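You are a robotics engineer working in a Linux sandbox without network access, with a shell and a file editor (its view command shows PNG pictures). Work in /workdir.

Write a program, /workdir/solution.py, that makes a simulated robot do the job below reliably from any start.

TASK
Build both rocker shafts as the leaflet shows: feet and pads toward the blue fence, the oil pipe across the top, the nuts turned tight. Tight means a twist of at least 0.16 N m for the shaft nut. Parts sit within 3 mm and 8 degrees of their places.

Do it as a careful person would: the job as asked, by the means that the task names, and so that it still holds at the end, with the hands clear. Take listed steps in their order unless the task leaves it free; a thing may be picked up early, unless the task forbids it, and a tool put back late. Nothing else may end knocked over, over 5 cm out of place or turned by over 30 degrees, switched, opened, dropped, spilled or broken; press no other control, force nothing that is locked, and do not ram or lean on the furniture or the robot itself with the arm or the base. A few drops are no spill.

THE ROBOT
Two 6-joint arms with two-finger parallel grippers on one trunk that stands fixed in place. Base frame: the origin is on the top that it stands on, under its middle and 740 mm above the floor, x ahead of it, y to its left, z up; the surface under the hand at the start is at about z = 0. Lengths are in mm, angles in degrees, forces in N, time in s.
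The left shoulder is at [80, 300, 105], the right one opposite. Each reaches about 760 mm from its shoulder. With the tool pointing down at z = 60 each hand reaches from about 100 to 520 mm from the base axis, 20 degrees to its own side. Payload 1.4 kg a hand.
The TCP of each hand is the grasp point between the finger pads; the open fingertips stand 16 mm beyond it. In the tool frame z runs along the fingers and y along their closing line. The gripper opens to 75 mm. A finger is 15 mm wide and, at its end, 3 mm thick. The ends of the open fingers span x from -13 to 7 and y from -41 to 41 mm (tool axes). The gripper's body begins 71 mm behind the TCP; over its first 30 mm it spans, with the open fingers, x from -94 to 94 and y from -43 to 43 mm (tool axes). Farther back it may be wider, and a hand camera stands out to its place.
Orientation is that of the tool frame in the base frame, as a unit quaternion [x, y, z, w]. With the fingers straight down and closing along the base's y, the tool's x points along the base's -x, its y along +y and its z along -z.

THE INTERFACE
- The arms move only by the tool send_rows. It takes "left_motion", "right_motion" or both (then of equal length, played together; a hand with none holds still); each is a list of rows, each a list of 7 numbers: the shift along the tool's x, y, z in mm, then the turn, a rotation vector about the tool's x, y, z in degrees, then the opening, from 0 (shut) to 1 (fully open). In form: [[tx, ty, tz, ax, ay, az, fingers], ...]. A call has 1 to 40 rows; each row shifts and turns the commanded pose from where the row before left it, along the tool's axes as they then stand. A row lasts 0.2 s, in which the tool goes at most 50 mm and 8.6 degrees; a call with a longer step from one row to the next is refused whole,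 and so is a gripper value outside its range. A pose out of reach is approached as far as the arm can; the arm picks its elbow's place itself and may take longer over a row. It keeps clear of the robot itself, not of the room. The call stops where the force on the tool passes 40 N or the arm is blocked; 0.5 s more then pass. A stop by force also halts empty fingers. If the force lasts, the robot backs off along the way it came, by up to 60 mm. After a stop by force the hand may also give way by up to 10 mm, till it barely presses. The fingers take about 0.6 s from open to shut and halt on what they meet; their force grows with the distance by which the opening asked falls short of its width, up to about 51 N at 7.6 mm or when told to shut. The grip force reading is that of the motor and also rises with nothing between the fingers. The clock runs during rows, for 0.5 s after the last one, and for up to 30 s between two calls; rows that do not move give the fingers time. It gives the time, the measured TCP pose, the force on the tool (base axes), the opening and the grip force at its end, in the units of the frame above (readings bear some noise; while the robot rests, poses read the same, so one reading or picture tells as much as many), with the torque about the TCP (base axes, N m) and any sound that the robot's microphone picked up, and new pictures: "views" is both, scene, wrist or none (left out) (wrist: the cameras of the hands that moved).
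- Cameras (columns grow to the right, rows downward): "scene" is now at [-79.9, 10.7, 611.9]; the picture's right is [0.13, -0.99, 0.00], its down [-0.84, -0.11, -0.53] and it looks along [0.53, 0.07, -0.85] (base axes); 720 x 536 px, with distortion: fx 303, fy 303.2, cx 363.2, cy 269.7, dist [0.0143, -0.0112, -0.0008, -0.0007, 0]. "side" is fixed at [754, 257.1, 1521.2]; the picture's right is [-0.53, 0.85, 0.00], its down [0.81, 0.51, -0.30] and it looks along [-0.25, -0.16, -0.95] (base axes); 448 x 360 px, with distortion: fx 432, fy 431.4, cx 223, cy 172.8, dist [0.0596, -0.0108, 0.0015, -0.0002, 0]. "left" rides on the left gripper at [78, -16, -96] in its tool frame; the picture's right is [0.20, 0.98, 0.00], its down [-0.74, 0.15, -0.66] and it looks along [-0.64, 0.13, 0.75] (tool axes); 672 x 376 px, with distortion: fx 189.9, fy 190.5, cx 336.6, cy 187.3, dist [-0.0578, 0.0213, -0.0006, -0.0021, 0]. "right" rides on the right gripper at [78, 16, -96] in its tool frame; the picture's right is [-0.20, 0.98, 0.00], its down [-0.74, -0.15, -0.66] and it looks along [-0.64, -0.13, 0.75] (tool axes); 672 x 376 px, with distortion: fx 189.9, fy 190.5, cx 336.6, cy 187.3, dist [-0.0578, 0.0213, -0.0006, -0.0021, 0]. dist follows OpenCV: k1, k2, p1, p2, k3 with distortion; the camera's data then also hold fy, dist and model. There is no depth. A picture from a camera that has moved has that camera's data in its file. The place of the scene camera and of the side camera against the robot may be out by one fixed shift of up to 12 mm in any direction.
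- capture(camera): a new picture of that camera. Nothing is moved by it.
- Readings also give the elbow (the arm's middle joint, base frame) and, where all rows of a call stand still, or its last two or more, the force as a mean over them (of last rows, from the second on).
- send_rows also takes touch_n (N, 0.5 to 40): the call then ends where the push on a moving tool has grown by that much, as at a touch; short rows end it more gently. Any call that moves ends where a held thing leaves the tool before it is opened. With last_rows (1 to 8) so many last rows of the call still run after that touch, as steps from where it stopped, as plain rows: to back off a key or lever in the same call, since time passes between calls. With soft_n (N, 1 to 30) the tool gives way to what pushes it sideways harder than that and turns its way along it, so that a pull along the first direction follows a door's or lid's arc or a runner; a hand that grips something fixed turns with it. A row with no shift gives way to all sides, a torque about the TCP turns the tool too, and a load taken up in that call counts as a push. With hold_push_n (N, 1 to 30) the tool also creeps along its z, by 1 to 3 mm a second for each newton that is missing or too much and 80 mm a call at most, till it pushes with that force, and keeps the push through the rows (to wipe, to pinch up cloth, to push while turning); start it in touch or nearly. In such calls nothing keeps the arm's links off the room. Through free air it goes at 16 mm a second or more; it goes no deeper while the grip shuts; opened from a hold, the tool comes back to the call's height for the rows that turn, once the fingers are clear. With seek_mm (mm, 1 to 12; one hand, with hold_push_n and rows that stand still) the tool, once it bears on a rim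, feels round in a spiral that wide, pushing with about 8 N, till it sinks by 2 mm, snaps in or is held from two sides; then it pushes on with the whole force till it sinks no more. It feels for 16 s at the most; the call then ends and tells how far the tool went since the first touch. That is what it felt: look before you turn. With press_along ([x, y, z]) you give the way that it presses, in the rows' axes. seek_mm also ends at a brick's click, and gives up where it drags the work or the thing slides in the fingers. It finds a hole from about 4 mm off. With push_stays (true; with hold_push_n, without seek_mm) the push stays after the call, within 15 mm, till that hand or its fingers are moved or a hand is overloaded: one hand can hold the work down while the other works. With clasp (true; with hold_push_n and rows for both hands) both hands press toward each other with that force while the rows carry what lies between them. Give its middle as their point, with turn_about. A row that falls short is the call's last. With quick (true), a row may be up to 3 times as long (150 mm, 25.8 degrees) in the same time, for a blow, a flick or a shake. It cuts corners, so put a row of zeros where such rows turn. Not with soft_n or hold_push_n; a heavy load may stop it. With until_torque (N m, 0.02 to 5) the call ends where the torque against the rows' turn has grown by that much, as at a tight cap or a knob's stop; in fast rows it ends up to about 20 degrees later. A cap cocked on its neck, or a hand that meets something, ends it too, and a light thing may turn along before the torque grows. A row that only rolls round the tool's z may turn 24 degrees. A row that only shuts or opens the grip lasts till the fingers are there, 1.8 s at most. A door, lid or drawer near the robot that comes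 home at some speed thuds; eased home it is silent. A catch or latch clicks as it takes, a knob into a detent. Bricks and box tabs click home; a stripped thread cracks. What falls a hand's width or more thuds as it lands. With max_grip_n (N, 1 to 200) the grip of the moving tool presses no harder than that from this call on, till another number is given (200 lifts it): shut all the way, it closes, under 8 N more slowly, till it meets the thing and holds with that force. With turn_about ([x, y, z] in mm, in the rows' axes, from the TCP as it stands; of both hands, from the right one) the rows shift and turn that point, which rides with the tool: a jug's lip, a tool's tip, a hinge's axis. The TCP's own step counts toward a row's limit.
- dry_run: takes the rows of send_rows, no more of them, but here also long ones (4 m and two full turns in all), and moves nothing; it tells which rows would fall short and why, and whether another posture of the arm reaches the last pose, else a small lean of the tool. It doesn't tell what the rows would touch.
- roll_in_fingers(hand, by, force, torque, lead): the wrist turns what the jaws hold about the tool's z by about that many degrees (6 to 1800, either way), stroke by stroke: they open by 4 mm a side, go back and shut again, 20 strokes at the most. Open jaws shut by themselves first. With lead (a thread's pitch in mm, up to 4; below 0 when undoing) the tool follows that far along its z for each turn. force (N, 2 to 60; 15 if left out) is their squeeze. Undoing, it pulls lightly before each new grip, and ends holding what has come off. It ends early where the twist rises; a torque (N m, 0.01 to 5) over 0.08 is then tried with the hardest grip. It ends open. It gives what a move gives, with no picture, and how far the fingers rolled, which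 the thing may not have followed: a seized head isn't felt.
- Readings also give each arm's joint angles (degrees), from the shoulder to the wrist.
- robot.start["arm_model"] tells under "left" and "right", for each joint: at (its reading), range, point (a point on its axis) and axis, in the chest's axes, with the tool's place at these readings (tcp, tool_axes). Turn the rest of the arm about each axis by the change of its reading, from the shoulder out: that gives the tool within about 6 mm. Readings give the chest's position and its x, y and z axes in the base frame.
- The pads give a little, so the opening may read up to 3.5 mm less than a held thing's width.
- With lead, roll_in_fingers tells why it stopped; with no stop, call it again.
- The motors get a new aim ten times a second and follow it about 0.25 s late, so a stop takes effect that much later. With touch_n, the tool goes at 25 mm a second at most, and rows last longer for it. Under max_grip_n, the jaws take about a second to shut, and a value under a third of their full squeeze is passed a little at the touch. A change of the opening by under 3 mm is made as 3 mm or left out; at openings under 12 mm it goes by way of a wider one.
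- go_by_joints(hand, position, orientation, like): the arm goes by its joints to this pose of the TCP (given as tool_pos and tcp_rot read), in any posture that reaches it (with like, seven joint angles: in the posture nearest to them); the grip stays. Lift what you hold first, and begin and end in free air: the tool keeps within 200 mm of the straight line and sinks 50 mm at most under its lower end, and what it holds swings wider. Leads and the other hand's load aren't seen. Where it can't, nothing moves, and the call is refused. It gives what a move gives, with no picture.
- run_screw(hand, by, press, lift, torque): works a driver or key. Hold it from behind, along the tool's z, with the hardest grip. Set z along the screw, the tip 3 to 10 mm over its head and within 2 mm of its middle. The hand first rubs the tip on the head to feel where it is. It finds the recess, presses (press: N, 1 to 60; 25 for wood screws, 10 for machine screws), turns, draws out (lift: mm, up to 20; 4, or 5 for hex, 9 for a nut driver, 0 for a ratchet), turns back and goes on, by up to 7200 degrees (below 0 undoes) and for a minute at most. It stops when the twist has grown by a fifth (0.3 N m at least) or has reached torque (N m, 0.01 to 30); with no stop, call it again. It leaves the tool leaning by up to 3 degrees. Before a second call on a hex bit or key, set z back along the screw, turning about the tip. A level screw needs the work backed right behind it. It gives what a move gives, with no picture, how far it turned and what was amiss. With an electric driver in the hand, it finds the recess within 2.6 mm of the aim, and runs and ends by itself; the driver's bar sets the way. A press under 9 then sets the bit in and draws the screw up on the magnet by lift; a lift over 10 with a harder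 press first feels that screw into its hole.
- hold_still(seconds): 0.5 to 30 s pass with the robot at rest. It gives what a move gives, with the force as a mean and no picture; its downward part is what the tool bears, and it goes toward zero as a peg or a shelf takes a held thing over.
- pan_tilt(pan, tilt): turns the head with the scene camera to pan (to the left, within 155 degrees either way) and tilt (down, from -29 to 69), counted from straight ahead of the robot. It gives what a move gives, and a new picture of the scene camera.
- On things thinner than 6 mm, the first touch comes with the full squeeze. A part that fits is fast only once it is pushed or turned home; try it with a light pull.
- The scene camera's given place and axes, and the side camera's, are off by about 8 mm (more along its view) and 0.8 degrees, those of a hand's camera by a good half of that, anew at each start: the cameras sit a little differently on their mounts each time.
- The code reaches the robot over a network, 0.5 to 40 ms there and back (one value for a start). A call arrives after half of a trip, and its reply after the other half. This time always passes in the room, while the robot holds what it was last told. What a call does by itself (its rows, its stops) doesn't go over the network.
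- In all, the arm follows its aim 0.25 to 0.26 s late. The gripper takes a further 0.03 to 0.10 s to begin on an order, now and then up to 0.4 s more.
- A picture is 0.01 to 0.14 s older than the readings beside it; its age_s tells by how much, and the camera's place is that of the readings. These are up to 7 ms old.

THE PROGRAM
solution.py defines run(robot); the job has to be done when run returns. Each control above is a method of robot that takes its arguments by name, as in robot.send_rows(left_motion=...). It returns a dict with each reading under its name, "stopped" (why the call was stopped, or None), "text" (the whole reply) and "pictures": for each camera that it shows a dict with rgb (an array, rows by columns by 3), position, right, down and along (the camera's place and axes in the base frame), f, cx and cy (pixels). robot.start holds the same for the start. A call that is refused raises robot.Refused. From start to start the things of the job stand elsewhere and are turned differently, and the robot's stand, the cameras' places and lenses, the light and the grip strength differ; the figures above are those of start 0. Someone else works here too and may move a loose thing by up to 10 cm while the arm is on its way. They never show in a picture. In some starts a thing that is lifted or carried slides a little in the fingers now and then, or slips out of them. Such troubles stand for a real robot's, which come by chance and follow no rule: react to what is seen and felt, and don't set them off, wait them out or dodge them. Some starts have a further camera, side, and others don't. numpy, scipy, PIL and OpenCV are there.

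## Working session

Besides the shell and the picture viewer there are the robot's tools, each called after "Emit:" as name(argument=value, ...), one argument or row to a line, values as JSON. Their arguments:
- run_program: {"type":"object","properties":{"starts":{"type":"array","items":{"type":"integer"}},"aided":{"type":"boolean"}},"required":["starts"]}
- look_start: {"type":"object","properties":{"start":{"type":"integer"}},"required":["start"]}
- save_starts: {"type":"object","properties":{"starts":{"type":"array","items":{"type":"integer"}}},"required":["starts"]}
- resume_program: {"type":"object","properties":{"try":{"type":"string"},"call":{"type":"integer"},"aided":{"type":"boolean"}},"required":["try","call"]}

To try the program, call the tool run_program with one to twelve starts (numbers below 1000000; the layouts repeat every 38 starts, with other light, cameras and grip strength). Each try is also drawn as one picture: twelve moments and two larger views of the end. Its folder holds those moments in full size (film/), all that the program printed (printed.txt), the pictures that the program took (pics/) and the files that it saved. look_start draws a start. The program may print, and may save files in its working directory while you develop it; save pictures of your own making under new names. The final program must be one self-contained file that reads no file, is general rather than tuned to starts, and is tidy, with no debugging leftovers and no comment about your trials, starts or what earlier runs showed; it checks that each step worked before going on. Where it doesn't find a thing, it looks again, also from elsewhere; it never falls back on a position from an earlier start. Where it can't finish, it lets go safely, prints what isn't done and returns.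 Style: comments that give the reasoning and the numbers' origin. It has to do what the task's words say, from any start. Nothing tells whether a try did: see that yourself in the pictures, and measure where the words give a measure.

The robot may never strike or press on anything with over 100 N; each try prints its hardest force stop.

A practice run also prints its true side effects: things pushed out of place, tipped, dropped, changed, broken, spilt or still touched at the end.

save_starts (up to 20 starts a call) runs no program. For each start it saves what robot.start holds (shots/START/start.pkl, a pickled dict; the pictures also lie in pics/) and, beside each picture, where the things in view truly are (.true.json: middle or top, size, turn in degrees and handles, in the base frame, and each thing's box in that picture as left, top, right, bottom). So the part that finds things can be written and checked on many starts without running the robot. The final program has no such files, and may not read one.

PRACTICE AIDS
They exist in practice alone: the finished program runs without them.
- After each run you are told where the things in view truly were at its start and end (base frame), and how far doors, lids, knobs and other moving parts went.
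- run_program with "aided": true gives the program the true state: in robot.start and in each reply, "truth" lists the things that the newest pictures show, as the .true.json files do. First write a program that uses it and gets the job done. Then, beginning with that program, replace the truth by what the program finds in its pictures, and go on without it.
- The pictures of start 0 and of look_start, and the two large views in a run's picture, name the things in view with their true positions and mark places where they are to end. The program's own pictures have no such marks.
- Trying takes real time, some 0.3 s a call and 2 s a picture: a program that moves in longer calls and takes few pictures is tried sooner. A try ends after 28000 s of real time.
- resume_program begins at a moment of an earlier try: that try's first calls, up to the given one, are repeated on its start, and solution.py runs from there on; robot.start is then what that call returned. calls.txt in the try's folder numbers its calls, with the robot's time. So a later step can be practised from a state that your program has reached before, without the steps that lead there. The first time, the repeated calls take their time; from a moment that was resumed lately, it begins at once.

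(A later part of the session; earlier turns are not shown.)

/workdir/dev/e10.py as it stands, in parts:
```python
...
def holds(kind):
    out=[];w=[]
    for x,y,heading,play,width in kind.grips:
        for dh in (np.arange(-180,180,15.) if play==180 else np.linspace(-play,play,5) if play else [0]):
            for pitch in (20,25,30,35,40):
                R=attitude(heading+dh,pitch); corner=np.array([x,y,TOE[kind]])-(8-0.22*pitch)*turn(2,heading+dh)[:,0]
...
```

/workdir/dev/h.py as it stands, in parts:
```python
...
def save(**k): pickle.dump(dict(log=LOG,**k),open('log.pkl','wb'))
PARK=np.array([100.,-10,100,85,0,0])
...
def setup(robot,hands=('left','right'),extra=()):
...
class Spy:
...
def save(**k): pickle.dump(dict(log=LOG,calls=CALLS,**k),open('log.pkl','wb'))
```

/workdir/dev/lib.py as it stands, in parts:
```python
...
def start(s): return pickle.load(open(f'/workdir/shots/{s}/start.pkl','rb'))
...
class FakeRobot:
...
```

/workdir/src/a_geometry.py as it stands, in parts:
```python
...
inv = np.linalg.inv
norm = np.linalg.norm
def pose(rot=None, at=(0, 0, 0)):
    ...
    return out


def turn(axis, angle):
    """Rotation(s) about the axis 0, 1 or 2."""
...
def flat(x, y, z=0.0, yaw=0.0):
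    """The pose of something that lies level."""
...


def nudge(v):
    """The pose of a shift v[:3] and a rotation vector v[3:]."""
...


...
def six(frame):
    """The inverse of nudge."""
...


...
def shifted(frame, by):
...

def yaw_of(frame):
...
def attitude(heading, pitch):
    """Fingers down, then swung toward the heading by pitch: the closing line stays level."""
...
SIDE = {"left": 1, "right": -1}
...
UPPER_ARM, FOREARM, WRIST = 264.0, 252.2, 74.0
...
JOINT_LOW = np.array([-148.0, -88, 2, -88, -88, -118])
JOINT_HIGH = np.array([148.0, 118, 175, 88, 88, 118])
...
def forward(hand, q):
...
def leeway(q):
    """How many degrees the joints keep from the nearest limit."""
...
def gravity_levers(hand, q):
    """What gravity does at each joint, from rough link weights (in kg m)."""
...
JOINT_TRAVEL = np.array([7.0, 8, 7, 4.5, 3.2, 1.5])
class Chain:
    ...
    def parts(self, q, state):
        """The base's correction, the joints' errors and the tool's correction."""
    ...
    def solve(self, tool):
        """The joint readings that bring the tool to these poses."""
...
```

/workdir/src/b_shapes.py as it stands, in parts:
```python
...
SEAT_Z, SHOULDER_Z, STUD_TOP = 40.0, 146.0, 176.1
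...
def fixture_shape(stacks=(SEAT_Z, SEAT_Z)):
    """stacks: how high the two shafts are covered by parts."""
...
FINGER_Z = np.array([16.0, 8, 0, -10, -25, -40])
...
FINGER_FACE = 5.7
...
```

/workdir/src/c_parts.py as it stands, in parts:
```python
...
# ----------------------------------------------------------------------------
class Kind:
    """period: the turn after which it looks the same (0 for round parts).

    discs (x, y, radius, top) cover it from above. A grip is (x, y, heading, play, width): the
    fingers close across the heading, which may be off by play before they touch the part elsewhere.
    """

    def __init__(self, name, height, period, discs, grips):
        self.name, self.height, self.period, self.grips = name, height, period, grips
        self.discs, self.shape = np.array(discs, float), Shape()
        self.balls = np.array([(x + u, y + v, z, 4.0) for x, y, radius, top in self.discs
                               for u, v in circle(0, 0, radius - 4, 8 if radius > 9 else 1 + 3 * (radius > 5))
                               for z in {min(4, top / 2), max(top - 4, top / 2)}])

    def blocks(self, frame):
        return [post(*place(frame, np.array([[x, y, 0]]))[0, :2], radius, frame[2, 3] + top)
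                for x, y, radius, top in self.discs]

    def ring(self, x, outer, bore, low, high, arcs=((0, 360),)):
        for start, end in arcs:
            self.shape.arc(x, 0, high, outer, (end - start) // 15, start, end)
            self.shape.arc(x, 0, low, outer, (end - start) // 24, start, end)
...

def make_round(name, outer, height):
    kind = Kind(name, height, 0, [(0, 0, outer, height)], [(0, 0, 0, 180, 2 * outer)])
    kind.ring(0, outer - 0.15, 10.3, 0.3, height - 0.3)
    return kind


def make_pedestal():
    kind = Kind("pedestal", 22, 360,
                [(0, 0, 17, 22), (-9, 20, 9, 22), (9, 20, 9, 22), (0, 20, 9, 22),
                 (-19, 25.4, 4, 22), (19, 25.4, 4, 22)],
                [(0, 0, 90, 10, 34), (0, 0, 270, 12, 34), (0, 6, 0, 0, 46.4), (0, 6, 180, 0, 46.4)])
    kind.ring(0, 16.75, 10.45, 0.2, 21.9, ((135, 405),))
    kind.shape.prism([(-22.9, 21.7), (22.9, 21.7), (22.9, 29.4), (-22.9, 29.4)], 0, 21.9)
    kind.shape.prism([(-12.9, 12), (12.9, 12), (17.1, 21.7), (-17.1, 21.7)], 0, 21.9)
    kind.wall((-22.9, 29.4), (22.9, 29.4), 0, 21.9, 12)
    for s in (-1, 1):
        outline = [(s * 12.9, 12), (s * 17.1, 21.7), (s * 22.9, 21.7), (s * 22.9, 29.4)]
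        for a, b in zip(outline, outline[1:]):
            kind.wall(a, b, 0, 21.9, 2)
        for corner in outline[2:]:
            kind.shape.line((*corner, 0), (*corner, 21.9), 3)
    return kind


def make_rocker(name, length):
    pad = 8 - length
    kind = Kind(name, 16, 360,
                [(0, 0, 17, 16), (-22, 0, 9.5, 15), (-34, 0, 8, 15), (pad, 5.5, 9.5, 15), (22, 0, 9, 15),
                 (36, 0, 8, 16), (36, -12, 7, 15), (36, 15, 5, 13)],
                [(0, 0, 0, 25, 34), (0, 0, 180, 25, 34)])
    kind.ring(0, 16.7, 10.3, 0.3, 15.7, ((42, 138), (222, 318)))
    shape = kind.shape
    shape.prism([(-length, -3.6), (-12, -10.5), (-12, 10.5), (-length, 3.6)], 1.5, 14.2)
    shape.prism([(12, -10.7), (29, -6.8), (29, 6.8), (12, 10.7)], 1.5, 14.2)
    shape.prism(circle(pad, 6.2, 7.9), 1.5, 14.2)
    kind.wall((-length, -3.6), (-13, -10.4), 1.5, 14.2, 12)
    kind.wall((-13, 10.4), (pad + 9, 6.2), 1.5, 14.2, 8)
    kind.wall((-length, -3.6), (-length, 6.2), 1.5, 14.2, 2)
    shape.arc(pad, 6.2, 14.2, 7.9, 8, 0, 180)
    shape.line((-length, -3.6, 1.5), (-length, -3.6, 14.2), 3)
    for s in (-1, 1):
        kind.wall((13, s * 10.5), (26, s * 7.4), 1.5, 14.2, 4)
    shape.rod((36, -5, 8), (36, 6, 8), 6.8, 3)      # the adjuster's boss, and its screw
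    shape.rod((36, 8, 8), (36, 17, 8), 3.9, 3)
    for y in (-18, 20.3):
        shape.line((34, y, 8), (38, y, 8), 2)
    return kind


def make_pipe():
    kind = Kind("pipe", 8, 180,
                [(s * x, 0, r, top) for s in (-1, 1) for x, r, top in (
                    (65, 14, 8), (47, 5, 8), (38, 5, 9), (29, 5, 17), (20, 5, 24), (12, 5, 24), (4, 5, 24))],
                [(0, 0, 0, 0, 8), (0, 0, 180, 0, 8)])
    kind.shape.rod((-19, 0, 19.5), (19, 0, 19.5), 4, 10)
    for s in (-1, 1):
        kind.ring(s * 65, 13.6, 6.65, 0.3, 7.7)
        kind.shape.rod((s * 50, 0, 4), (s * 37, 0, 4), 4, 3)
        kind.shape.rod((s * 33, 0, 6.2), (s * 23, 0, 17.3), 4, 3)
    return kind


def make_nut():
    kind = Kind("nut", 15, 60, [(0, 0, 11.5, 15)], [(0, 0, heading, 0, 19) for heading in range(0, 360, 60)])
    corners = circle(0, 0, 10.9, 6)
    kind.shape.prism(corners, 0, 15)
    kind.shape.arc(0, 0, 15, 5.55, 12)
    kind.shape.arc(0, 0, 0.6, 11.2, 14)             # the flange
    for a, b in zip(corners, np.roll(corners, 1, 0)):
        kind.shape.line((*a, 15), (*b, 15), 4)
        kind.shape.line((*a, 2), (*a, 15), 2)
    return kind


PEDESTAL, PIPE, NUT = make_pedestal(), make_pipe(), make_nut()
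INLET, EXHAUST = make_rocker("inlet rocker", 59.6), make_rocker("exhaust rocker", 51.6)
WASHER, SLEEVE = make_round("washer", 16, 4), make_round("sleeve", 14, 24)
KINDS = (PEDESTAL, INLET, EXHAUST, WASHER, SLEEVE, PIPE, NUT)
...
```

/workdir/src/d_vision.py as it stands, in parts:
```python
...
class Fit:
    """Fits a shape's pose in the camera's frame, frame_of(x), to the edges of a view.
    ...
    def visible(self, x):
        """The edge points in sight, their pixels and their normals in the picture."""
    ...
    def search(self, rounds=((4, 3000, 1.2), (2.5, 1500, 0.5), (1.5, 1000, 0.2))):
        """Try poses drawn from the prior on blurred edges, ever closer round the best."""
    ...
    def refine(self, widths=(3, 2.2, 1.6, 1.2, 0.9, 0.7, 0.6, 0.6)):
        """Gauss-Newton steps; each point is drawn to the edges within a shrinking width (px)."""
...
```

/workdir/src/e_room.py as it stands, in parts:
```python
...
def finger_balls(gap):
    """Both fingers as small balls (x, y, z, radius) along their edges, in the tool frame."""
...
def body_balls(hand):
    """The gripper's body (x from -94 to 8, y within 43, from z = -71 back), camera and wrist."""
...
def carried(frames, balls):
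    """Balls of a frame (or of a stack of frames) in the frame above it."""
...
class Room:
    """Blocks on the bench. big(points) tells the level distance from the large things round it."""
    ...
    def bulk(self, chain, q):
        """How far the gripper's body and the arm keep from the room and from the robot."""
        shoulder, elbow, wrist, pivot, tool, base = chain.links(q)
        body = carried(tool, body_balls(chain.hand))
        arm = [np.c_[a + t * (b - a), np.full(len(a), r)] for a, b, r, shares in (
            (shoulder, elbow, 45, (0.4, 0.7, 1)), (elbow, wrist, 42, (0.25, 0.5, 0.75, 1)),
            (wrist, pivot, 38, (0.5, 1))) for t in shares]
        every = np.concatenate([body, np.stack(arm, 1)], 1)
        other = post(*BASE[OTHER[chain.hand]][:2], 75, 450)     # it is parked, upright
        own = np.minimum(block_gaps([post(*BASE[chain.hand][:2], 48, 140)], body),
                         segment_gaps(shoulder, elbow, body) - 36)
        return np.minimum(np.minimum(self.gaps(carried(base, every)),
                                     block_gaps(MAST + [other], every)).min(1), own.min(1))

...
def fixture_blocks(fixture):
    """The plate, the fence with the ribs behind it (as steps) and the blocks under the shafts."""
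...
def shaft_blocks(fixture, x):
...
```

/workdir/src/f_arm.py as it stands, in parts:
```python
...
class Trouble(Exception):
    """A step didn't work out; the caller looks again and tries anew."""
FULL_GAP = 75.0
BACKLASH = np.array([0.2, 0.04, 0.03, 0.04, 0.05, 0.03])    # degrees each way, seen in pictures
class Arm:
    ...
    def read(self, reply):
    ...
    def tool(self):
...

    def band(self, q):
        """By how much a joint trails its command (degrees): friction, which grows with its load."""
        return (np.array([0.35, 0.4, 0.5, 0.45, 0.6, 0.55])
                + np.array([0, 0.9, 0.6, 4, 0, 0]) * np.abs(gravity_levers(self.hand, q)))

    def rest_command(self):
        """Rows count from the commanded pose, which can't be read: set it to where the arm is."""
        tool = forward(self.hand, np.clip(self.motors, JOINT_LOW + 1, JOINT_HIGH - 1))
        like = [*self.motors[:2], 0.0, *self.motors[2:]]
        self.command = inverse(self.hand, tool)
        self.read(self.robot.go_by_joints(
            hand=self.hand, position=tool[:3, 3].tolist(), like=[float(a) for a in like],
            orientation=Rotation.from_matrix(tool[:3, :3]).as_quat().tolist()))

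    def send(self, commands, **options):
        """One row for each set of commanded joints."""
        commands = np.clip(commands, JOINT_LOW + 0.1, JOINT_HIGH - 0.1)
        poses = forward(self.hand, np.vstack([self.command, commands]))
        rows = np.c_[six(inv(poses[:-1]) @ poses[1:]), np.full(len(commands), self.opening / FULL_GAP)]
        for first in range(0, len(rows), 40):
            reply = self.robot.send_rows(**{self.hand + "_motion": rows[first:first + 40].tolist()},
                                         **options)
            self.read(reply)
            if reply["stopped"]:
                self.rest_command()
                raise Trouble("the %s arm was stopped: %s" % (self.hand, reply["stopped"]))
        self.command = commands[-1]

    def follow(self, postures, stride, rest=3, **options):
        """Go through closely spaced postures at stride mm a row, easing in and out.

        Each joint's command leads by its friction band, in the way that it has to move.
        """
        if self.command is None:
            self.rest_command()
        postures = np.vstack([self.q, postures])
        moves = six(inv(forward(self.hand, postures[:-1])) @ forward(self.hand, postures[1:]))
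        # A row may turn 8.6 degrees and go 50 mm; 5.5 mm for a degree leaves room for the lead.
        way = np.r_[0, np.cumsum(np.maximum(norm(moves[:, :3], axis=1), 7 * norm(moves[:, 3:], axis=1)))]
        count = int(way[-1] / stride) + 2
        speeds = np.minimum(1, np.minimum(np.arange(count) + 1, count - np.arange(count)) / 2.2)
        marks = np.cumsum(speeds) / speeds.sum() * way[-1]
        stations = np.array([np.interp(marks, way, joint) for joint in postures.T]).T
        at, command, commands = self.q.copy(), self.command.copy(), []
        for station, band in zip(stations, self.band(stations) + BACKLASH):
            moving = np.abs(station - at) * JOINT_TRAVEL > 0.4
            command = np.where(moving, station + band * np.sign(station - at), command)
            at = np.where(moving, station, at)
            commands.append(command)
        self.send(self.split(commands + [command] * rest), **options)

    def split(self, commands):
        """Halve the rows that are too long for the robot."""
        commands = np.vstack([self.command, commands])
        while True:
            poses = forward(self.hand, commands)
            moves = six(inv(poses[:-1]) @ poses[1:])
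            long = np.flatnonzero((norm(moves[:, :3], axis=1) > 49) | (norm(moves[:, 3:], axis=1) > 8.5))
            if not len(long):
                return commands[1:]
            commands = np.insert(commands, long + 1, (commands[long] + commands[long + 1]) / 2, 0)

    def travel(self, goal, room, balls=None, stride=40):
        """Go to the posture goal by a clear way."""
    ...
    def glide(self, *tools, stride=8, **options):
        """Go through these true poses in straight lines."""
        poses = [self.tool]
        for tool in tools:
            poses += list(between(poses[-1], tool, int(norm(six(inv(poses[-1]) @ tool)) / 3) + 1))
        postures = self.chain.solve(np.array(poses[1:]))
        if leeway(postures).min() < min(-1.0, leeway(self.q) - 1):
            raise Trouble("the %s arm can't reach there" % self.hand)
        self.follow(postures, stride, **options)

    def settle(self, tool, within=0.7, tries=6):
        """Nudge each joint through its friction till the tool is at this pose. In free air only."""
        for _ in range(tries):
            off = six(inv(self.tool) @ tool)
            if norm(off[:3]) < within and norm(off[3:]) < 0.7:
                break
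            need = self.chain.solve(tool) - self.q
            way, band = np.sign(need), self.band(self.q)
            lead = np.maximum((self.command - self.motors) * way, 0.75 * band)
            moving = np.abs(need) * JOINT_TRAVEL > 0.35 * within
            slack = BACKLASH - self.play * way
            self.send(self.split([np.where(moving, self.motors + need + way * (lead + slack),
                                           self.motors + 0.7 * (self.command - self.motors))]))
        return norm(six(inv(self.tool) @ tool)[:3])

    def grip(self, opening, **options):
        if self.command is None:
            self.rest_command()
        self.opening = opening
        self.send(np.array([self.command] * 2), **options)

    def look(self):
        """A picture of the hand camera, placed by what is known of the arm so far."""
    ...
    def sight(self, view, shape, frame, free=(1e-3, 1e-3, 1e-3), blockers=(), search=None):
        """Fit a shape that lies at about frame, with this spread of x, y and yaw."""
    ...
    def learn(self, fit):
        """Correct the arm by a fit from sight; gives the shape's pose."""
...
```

View /workdir/v/m.png

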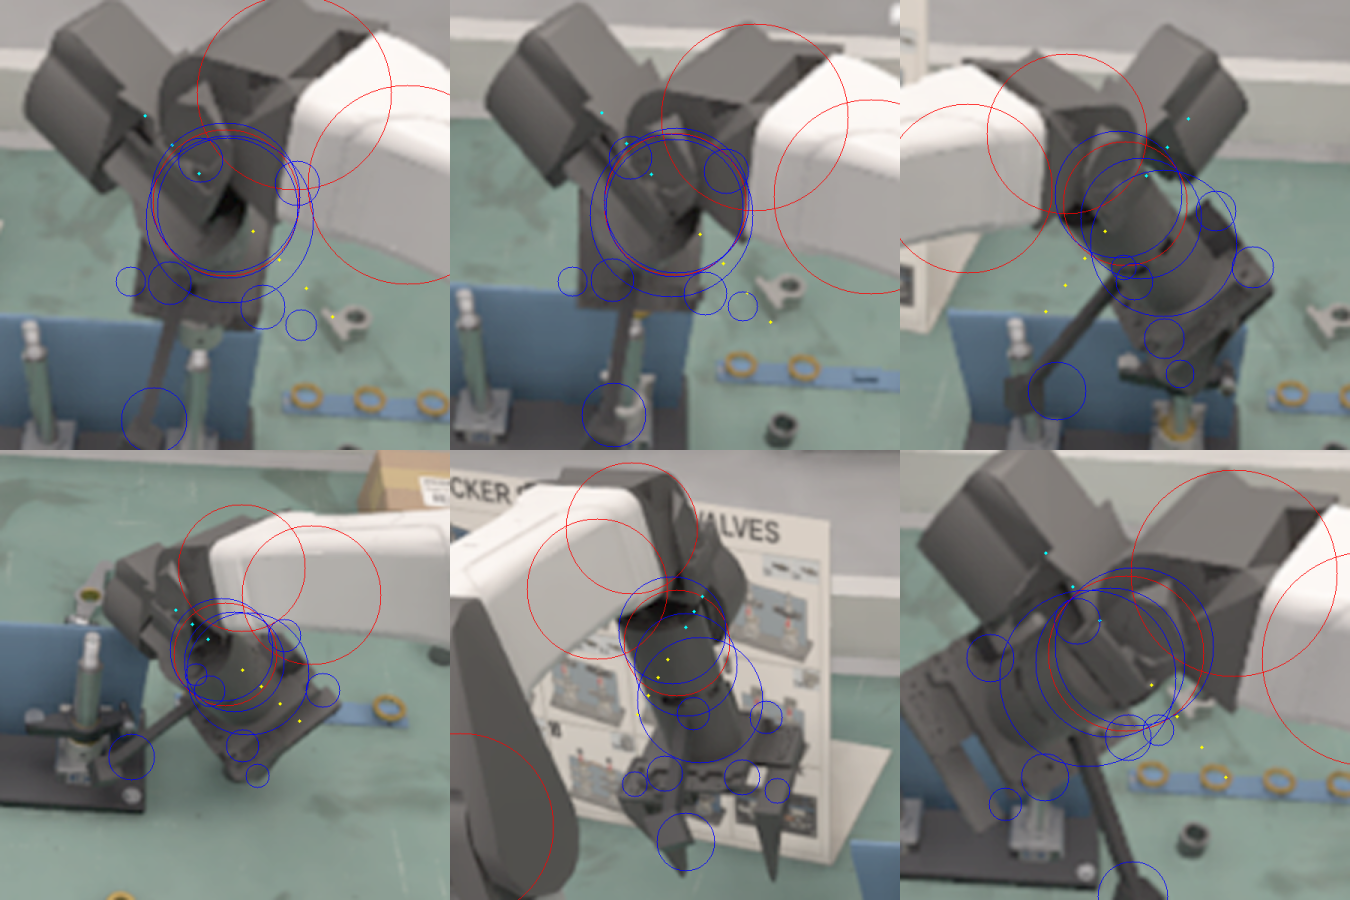

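```bash
cd /workdir
python3 - <<'EOF'
p='/workdir/src/e_room.py'; s=open(p).read()
s=s.replace('''            (wrist, pivot, 38, (0.5, 1))) for t in shares]
''','''            (wrist, pivot, 38, (0.5, 1)), (pivot, motor, 36, (0.6, 1))) for t in shares]
''').replace('''        body = carried(tool, body_balls(chain.hand))
''','''        body = carried(tool, body_balls(chain.hand))
        # The motor of the wrist's yaw stands out along that joint's axis.
        motor = pivot + 80 / WRIST * np.cross(pivot - wrist, turn(2, q[:, 0])[..., 1])
''')
open(p,'w').write(s)
p='/workdir/src/c_parts.py'; s=open(p).read()
s=s.replace('''    fingers close across the heading, which may be off by play before they touch the part elsewhere.
    """

    def __init__(self, name, height, period, discs, grips):
        self.name, self.height, self.period, self.grips = name, height, period, grips
''','''    fingers close across the heading, which may be off by play before they touch the part elsewhere.
    toe is the fingertips' height over the part's underside.
    """

    def __init__(self, name, height, period, toe, discs, grips):
        self.name, self.height, self.period = name, height, period
        self.turns = np.arange(0, 360, period or 15)
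        self.holds = [Hold(x, y, toe, heading + off, pitch, width) for x, y, heading, play, width in grips
                      for off in np.unique(np.linspace(-play, play, 5)) for pitch in range(5, 50, 5)]
''')
s=s.replace('''class Kind:''','''class Hold:
    """A way to hold a part; tool is the tool's pose in the part's frame."""

    def __init__(self, x, y, toe, heading, pitch, width):
        self.heading, self.pitch, self.width = heading, pitch, width
        rot = attitude(heading, pitch)
        # The fingers' lowest corner lies so far behind (x, y) that the pads are centred on it.
        corner = np.array([x, y, toe]) - (8 - 0.22 * pitch) * turn(2, heading)[:, 0]
        self.tool = pose(rot, corner - rot @ (FINGER_FACE, 0, FINGER_Z[0]))


class Kind:''')
s=s.replace('''def make_round(name, outer, height):
    kind = Kind(name, height, 0, [(0, 0, outer, height)], [(0, 0, 0, 180, 2 * outer)])''','''def make_round(name, outer, height, toe):
    kind = Kind(name, height, 0, toe, [(0, 0, outer, height)], [(0, 0, 0, 0, 2 * outer)])''')
s=s.replace('Kind("pedestal", 22, 360,','Kind("pedestal", 22, 360, 5,').replace('Kind(name, 16, 360,','Kind(name, 16, 360, 3.5,').replace('Kind("pipe", 8, 180,','Kind("pipe", 8, 180, 10,')
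s=s.replace("[(0, 0, 0, 0, 8), (0, 0, 180, 0, 8)])","[(0, 0, 0, 0, 8)])")
s=s.replace('Kind("nut", 15, 60, [(0, 0, 11.5, 15)], [(0, 0, heading, 0, 19) for heading in range(0, 360, 60)])','Kind("nut", 15, 60, 4, [(0, 0, 11.5, 15)], [(0, 0, 0, 0, 19)])')
s=s.replace('make_round("washer", 16, 4), make_round("sleeve", 14, 24)','make_round("washer", 16, 4, -5), make_round("sleeve", 14, 24, 6)')
open(p,'w').write(s)
p='/workdir/src/f_arm.py'; s=open(p).read()
a=s.index("    def band(self, q):"); b=s.index("    def rest_command")
s=s[:a]+'''    def lag(self, q, way):
        """By how much the joints trail their command (degrees) when they have moved this way.

        It is friction, which grows with a joint's load, and a little sag; fitted to many stops.
        """
        levers = gravity_levers(self.hand, q)
        return (way * ([0.38, 0.45, 0.55, 0.62, 0.5, 0.65] + np.abs(levers) * [0, 0.95, 1.05, 0, 5, 0])
                - levers * [0, 0.35, 0.5, 2, 10, 0])

'''+s[b:]
a=s.index("    def send(self"); b=s.index("    def split")
s=s[:a]+'''    def send(self, commands, **options):
        """One row for each set of commanded joints. Tells whether a stop asked for has ended it."""
        commands = self.split(np.clip(commands, JOINT_LOW + 0.1, JOINT_HIGH - 0.1))
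        poses = forward(self.hand, np.vstack([self.command, commands]))
        rows = np.c_[six(inv(poses[:-1]) @ poses[1:]), np.full(len(commands), self.opening / FULL_GAP)]
        for first in range(0, len(rows), 40):
            reply = self.robot.send_rows(**{self.hand + "_motion": rows[first:first + 40].tolist()},
                                         **options)
            self.read(reply)
            if reply["stopped"]:
                self.rest_command()
                if options.keys() & {"touch_n", "until_torque"}:
                    return True
                raise Trouble("the %s arm was stopped: %s" % (self.hand, reply["stopped"]))
        self.command = commands[-1]
        return False

    def follow(self, postures, stride, rest=3, **options):
        """Go through closely spaced postures at stride mm a row, easing in and out, and rest.

        Each joint's command leads by its lag. A joint that goes on the way it came keeps the lag
        that it has, for the first degrees.
        """
        if self.command is None:
            self.rest_command()
        postures = np.vstack([self.q, postures])
        moves = six(inv(forward(self.hand, postures[:-1])) @ forward(self.hand, postures[1:]))
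        # A row may turn 8.6 degrees and go 50 mm, so a degree counts like 6 mm.
        way = np.r_[0, np.cumsum(np.maximum(norm(moves[:, :3], axis=1), 6 * norm(moves[:, 3:], axis=1)))]
        count = int(way[-1] / stride) + 2
        speeds = np.minimum(1, np.minimum(np.arange(count) + 1, count - np.arange(count)) / 2.2)
        marks = np.cumsum(speeds) / speeds.sum() * way[-1]
        stations = np.array([np.interp(marks, way, joint) for joint in postures.T]).T
        lag = self.command - self.motors
        came = np.sign(lag) * (np.abs(lag) > 0.5 * np.abs(self.lag(self.q, np.sign(lag))))
        extra = np.clip(lag - self.lag(self.q, came), -0.5, 0.5)
        at, command, commands = self.q.copy(), self.command.copy(), []
        for station in stations:
            moving = np.abs(station - at) * JOINT_TRAVEL > 0.4
            going = np.sign(station - at)
            extra = extra * np.where(moving, (going == came) * np.exp(-np.abs(station - at) / 12), 1)
            command = np.where(moving, station + going * BACKLASH + self.lag(station, going) + extra, command)
            at = np.where(moving, station, at)
            commands.append(command)
        return self.send(commands + [command] * rest, **options)

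'''+s[b:]
s=s.replace("        self.follow(postures, stride, **options)\n","        return self.follow(postures, stride, **options)\n")
a=s.index("    def settle(self"); b=s.index("    def grip(")
s=s[:a]+'''    def settle(self, tool, within=1.5, tries=4):
        """Nudge the joints through their friction till the tool is at this pose. In free air only.

        The shoulder and the elbow stick and slip in jumps of 3 mm or so; what is left after them
        is taken out by the wrist, at the price of a slight tilt.
        """
        for _ in range(tries):
            off = tool[:3, 3] - self.tool[:3, 3]
            if norm(off * (1, 1, 0.6)) < within:
                break
            need = self.chain.solve(tool) - self.q
            need[:3] *= np.abs(need[:3]) > (0.25, 0.35, 0.35)
            slopes = (self.chain.tool(self.q + np.eye(6)) - self.tool)[:, :3, 3].T
            left, wrist = (off - slopes @ need) * (1, 1, 0.3), slopes[:, 3:5] * np.c_[[1, 1, 0.3]]
            need[3:5] += np.linalg.solve(wrist.T @ wrist + np.eye(2), wrist.T @ left)
            way = np.sign(need)
            # A joint that turns back is asked a little too little, so that it doesn't overshoot.
            lead = way * np.maximum((self.command - self.motors) * way, 0.8 * self.lag(self.q, way) * way)
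            self.send([np.where(np.abs(need) * JOINT_TRAVEL > 0.35,
                                self.q + need + way * BACKLASH + lead,
                                self.motors + 0.8 * (self.command - self.motors))] * 3)

'''+s[b:]
open(p,'w').write(s)
EOF
cat > src/g_plan.py <<'EOF'


# ----------------------------------------------------------------------------
# Choosing holds. A part stays level, so one hold has to do both where it lies and where it goes.
# ----------------------------------------------------------------------------
HOVER = 45.0        # the hand looks at a part from this far over its hold
OVER_STUD = STUD_TOP + 14
SPARE = 20.0        # the fingers open this much wider than the part


def comfort(chain, room, tools, gap):
    """A mark for each of the tool's poses: -inf where it is out of reach or too near something."""
    q = chain.solve(tools)
    marks = np.minimum(leeway(q), 14) / 2
    good = marks > 1
    marks[~good] = -np.inf
    if good.any():
        bulk = room.bulk(chain, q[good])
        tips = room.tips(chain, tools[good], finger_balls(gap), bench=False)
        marks[good] += np.where((bulk > 5) & (tips > 1.5),
                                np.minimum(bulk, 25) / 2.5 + np.minimum(tips, 8), -np.inf)
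    return marks


def bench_marks(chain, room, kind, frames):
    """marks[frame, hold]: how well the hand takes the part there, or sets it down."""
    marks = np.empty((len(frames), len(kind.holds)))
    for k, hold in enumerate(kind.holds):
        tools = frames @ hold.tool
        marks[:, k] = comfort(chain, room, tools, hold.width + SPARE)
        good = np.isfinite(marks[:, k])
        marks[good, k] = np.minimum(marks[good, k], comfort(
            chain, room, shifted(tools[good], (0, 0, HOVER)), hold.width + SPARE))
    return marks


def shaft_marks(chain, room, kind, seat):
    """marks[turn, hold] for putting a part on its seat, and how far over it the hand must let go.

    The fence and the shaft's top keep the gripper from the lower seats; the part slides the rest.
    """
    heights = np.r_[np.arange(OVER_STUD - seat[2, 3], 0, -4.0), 0]
    marks = np.full((len(kind.turns), len(kind.holds)), -np.inf)
    drops = np.zeros(marks.shape)
    for (i, yaw), (k, hold) in product(enumerate(kind.turns), enumerate(kind.holds)):
        tools = seat @ flat(0, 0, heights, yaw) @ hold.tool
        reach = leeway(chain.solve(tools)).min()
        if reach < 2 or hold.pitch < 20:
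            continue
        clear = np.isfinite(comfort(chain, room, tools, hold.width + 4))
        last = np.argmin(np.r_[clear, False]) - 1
        # The part must be well on the shaft by then; the pipe and the nuts go all the way.
        if last >= 0 and heights[last] <= max(0, SHOULDER_Z - 25 - seat[2, 3]):
            drops[i, k] = heights[last]
            # A steep hand sees the part and the stud from above, not edge on.
            marks[i, k] = min(reach, 12) - 0.25 * heights[last] - 0.3 * hold.pitch
    return marks, drops
EOF
sed -i '1i from itertools import product\n' src/a_geometry.py
cat > dev/e11.py <<'EOF'
def stage0():
    c=lambda k,x,y,yaw,z=0,o=(0,0):(k,flat(x,y,z,yaw)@flat(-o[0],-o[1]))
    return [c(PEDESTAL,134,-130,-16,0,(0,6.2)),c(WASHER,450,-127,0,12),c(INLET,592,-18,168,0,(-8,1)),c(SLEEVE,536,-386,0),c(INLET,264,412,99,0,(-8,1)),c(WASHER,450,-189,0,12),c(PEDESTAL,183,-224,-79,0,(0,6.2)),c(PEDESTAL,553,-175,27,0,(0,6.2)),
      c(WASHER,450,-251,0,12),c(EXHAUST,99,154,36,0,(-4,1)),c(SLEEVE,372,-162,0),c(EXHAUST,279,248,47,0,(-4,1)),c(WASHER,450,-313,0,12),c(PEDESTAL,282,-332,-14,0,(0,6.2)),c(PIPE,170,-12,139),c(NUT,523,48,-61)]
def in_hand(arm,kind,hold,tag='held',v=None,sp=[1,0.3,1.5,0.3,1.5,2]):
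    v=v or arm.look(tag); C=inv(hold@arm.mount); head=np.degrees(np.arctan2(*hold[1::-1,2])); mid=flat(0,0,19.5 if kind is PIPE else kind.height/2,head)
    f=Fit(v,kind.shape,lambda x:C@mid@nudge(x)@inv(mid),sp).search(((1.5,1000,0.8),)).refine((1.5,1.2,0.9,0.7,0.6,0.6))
    v.log['px']=f.visible(f.x)[1]
    print('  in hand',f.x,'sup',round(f.support,2))
    return inv(arm.mount@f.frame_of(f.x))
def pick(arm,kind,P,H,room):
    hold=H.tool; arm.travel(arm.chain.solve(shifted(P@hold,(0,0,45))),room); arm.grip(min(75,H.width+SPARE))
    v=arm.look('hover'); f=arm.sight(v,kind.shape,P,(6,6,6),search=((3,3000,1.2),(1.5,1500,0.4))); P=arm.learn(f); v.log['px']=f.visible(f.x)[1]
    print(kind.name,'hover',f.x,round(f.support,2)); assert f.support>0.5
    arm.glide(shifted(P@hold,(0,0,20)),shifted(P@hold,(0,0,2))); print('  glide',six(inv(P@hold)@arm.tool)); arm.settle(P@hold)
    v=arm.look('grasp'); f=arm.sight(v,kind.shape,P,(1.5,1.5,2),search=((1.5,1000,1),)); P=arm.learn(f); v.log['px']=f.visible(f.x)[1]
    print('  grasp',f.x,round(f.support,2),'off',six(inv(P@hold)@arm.tool))
    hold=inv(P)@arm.tool; hold=hold@pose(at=(0,(inv(hold)@[0,0,kind.height/2,1])[1],0)); arm.grip(0); print('  gap',arm.gap)
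    arm.glide(shifted(arm.tool,(0,0,45))); return in_hand(arm,kind,hold,sp=[1.2,0.3,2,0.5,1.5,3])
def aim(arm,kind,hold,F,seat,stacks,tag):
    v=arm.look(tag); hold=in_hand(arm,kind,hold,v=v); part=arm.tool@inv(hold)
    f=arm.sight(v,fixture_shape(stacks),F,blockers=[(kind.shape,inv(F)@part)],search=((2,800,1),)); arm.learn(f); v.log['px']=np.vstack([v.log['px'],f.visible(f.x)[1]])
    print('  ',tag,'fix',f.x[:6],round(f.support,2),'part off',six(inv(seat)@arm.tool@inv(hold)))
    return hold
def choose(arms,kind,P,seat,room):
    best=(-np.inf,)
    for a in arms.values():
        b=bench_marks(a.chain,room,kind,P@flat(0,0,0,kind.turns)); s,d=shaft_marks(a.chain,room,kind,seat); m=b.max(0)+s.max(0); k=m.argmax()
        print(a.hand,'bench',b.max(0),'shaft',s.max(0))
        if m[k]>best[0]: best=(m[k],a,kind.holds[k],P@flat(0,0,0,kind.turns[b[:,k].argmax()]),seat@flat(0,0,0,kind.turns[s[:,k].argmax()]))
    print(kind.name,best[1].hand,best[2].pitch,yaw_of(best[3]),yaw_of(best[4])); return best[1:]
def run(robot):
    robot=Spy(robot); F,arms,room,bare=setup(robot,('left','right')); parts=stage0(); arms['right'].travel(PARK*[-1,1,1,1,1,1],room)
    for a in arms.values(): a.command=None
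    try:
        kind,P=parts[15]; P=shifted(P,F[:3,3]-(360,50,0)); R=Room(bare.blocks+[b for k,p in parts[:15] for b in k.blocks(p)])
        arm,H,P,seat=choose(arms,NUT,P,F@flat(-65,0,156),R)
        hold=pick(arm,NUT,P,H,room); head=round(yaw_of(inv(F)@seat)); seat=F@flat(-65,0,0)
        for h in range(-30,200,10): print(h,round(float(leeway(arm.chain.solve(seat@flat(0,0,178,h)@hold)))),end='; ')
        head=105 if arm.hand=='left' else 185
        at=lambda z,h=head:seat@flat(0,0,z,h)@hold
        arm.travel(arm.chain.solve(at(190)),room,carried(inv(hold),NUT.balls)); arm.settle(at(184),2)
        hold=aim(arm,NUT,hold,F,seat@flat(0,0,184,head),(40,40),'above'); arm.settle(at(180),0.7,6)
        hold=aim(arm,NUT,hold,F,seat@flat(0,0,180,head),(40,40),'above'); arm.settle(at(179),0.7,6)
        off=lambda h:six(inv(seat@flat(0,0,0,h))@arm.tool@inv(hold))
        print('settled',off(head)); arm.glide(at(170),stride=3); print('pressed',off(head),arm.force); arm.look('pressed')
        pickle.dump((F,arm.hand,arm.chain,arm.mount,hold,robot.n),open('state.pkl','wb'))
        for k in range(6):
            z=off(head)[2]
            arm.glide(*[at(z-4,h) for h in np.arange(head-10,head-111,-10)],stride=35); print('turned',off(head-110),arm.force,arm.torque); arm.look('turned')
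            arm.rest_command(); z=off(head-110)[2]; arm.grip(32); arm.look('open')
            arm.glide(*[at(z,h) for h in np.arange(head-100,head+1,10)],stride=45); arm.grip(0); print('gap',arm.gap,off(head))
            if arm.gap<10: break
    finally: save(F=F)
EOF
dev/mk2.sh dev/h.py dev/e11.py; cd dev; cat > t10.py <<'EOF'
from lib import *
exec(open('e11.py').read().split('def run')[0])
st=start(0); arms={h:Arm(FakeRobot(st),h) for h in SIDE}; F=flat(360,50,0,-90); parts=stage0()
R=Room(fixture_blocks(F)+shaft_blocks(F,-65)+shaft_blocks(F,65)+[b for k,p in parts[:14] for b in k.blocks(p)])
t=time.time(); choose(arms,NUT,parts[15][1],F@flat(-65,0,156),R); print(time.time()-t)
t=time.time(); choose(arms,PIPE,parts[14][1],F@flat(0,0,148),R); print(time.time()-t)
EOF
python3 t10.py
```

```text
left bench [ -inf  -inf  -inf 19.66 18.75  -inf  -inf  -inf  -inf] shaft [ -inf  -inf  -inf  5.45  4.5   3.    1.5   0.   -1.5 ]
right bench [-inf -inf -inf -inf -inf -inf -inf -inf -inf] shaft [-inf -inf -inf -inf -inf -inf -inf  0.  -1.5]
nut left 20 -61.0 -30.00000000000001
0.23364853858947754
left bench [25.   25.   25.   24.64 23.05 22.44 22.2  22.06 21.99] shaft [ -inf  -inf  -inf  -inf  -inf -2.39  1.19  0.   -1.5 ]
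right bench [25.   25.   25.   25.   25.   25.   25.   25.   22.08] shaft [ -inf  -inf  -inf  -inf  -inf  -inf  0.33  0.   -1.5 ]
pipe right 35 139.0 90.0
0.17006993293762207
```

```bash
cd /workdir; ls; wc -l src/*.py dev/*.py; ls runs
```

```text
dev
pics
runs
shots
solution.py
src
start0
v
   233 src/a_geometry.py
   136 src/b_shapes.py
   131 src/c_parts.py
   239 src/d_vision.py
   181 src/e_room.py
   182 src/f_arm.py
    57 src/g_plan.py
    30 dev/ba.py
    46 dev/base.py
    17 dev/cal1.py
    31 dev/cal2.py
    15 dev/cal3.py
    36 dev/cal4.py
    27 dev/cal5.py
    38 dev/cal6.py
    44 dev/cal7.py
    14 dev/cal8.py
    12 dev/cal9.py
    10 dev/calls.py
    22 dev/cam.py
    26 dev/e1.py
    76 dev/e10.py
    54 dev/e11.py
    25 dev/e2.py
    29 dev/e3.py
    54 dev/e4.py
    23 dev/e5.py
    10 dev/e6.py
    62 dev/e7.py
    64 dev/e8.py
    69 dev/e9.py
    65 dev/edge.py
    63 dev/fing1.py
    19 dev/fix1.py
    40 dev/fix2.py
    24 dev/fix3.py
    53 dev/h.py
    30 dev/kin.py
    18 dev/lag.py
    16 dev/layouts.py
    15 dev/lib.py
    13 dev/mont.py
    57 dev/parts1.py
    10 dev/sh.py
    14 dev/t1.py
     6 dev/t10.py
     8 dev/t2.py
     4 dev/t3.py
     9 dev/t4.py
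    12 dev/t5.py
    13 dev/t6.py
    12 dev/t7.py
    10 dev/t8.py
    19 dev/t9.py
     8 dev/t_fix.py
    10 dev/t_kin.py
  2541 total
002_start1
004_start0
005_start0
006_start0
007_start0
008_start0
008_start29
009_start0
009_start1
009_start21
010_start0
011_start0
012_start0
013_start0
014_start0
015_start0
015_start38
```

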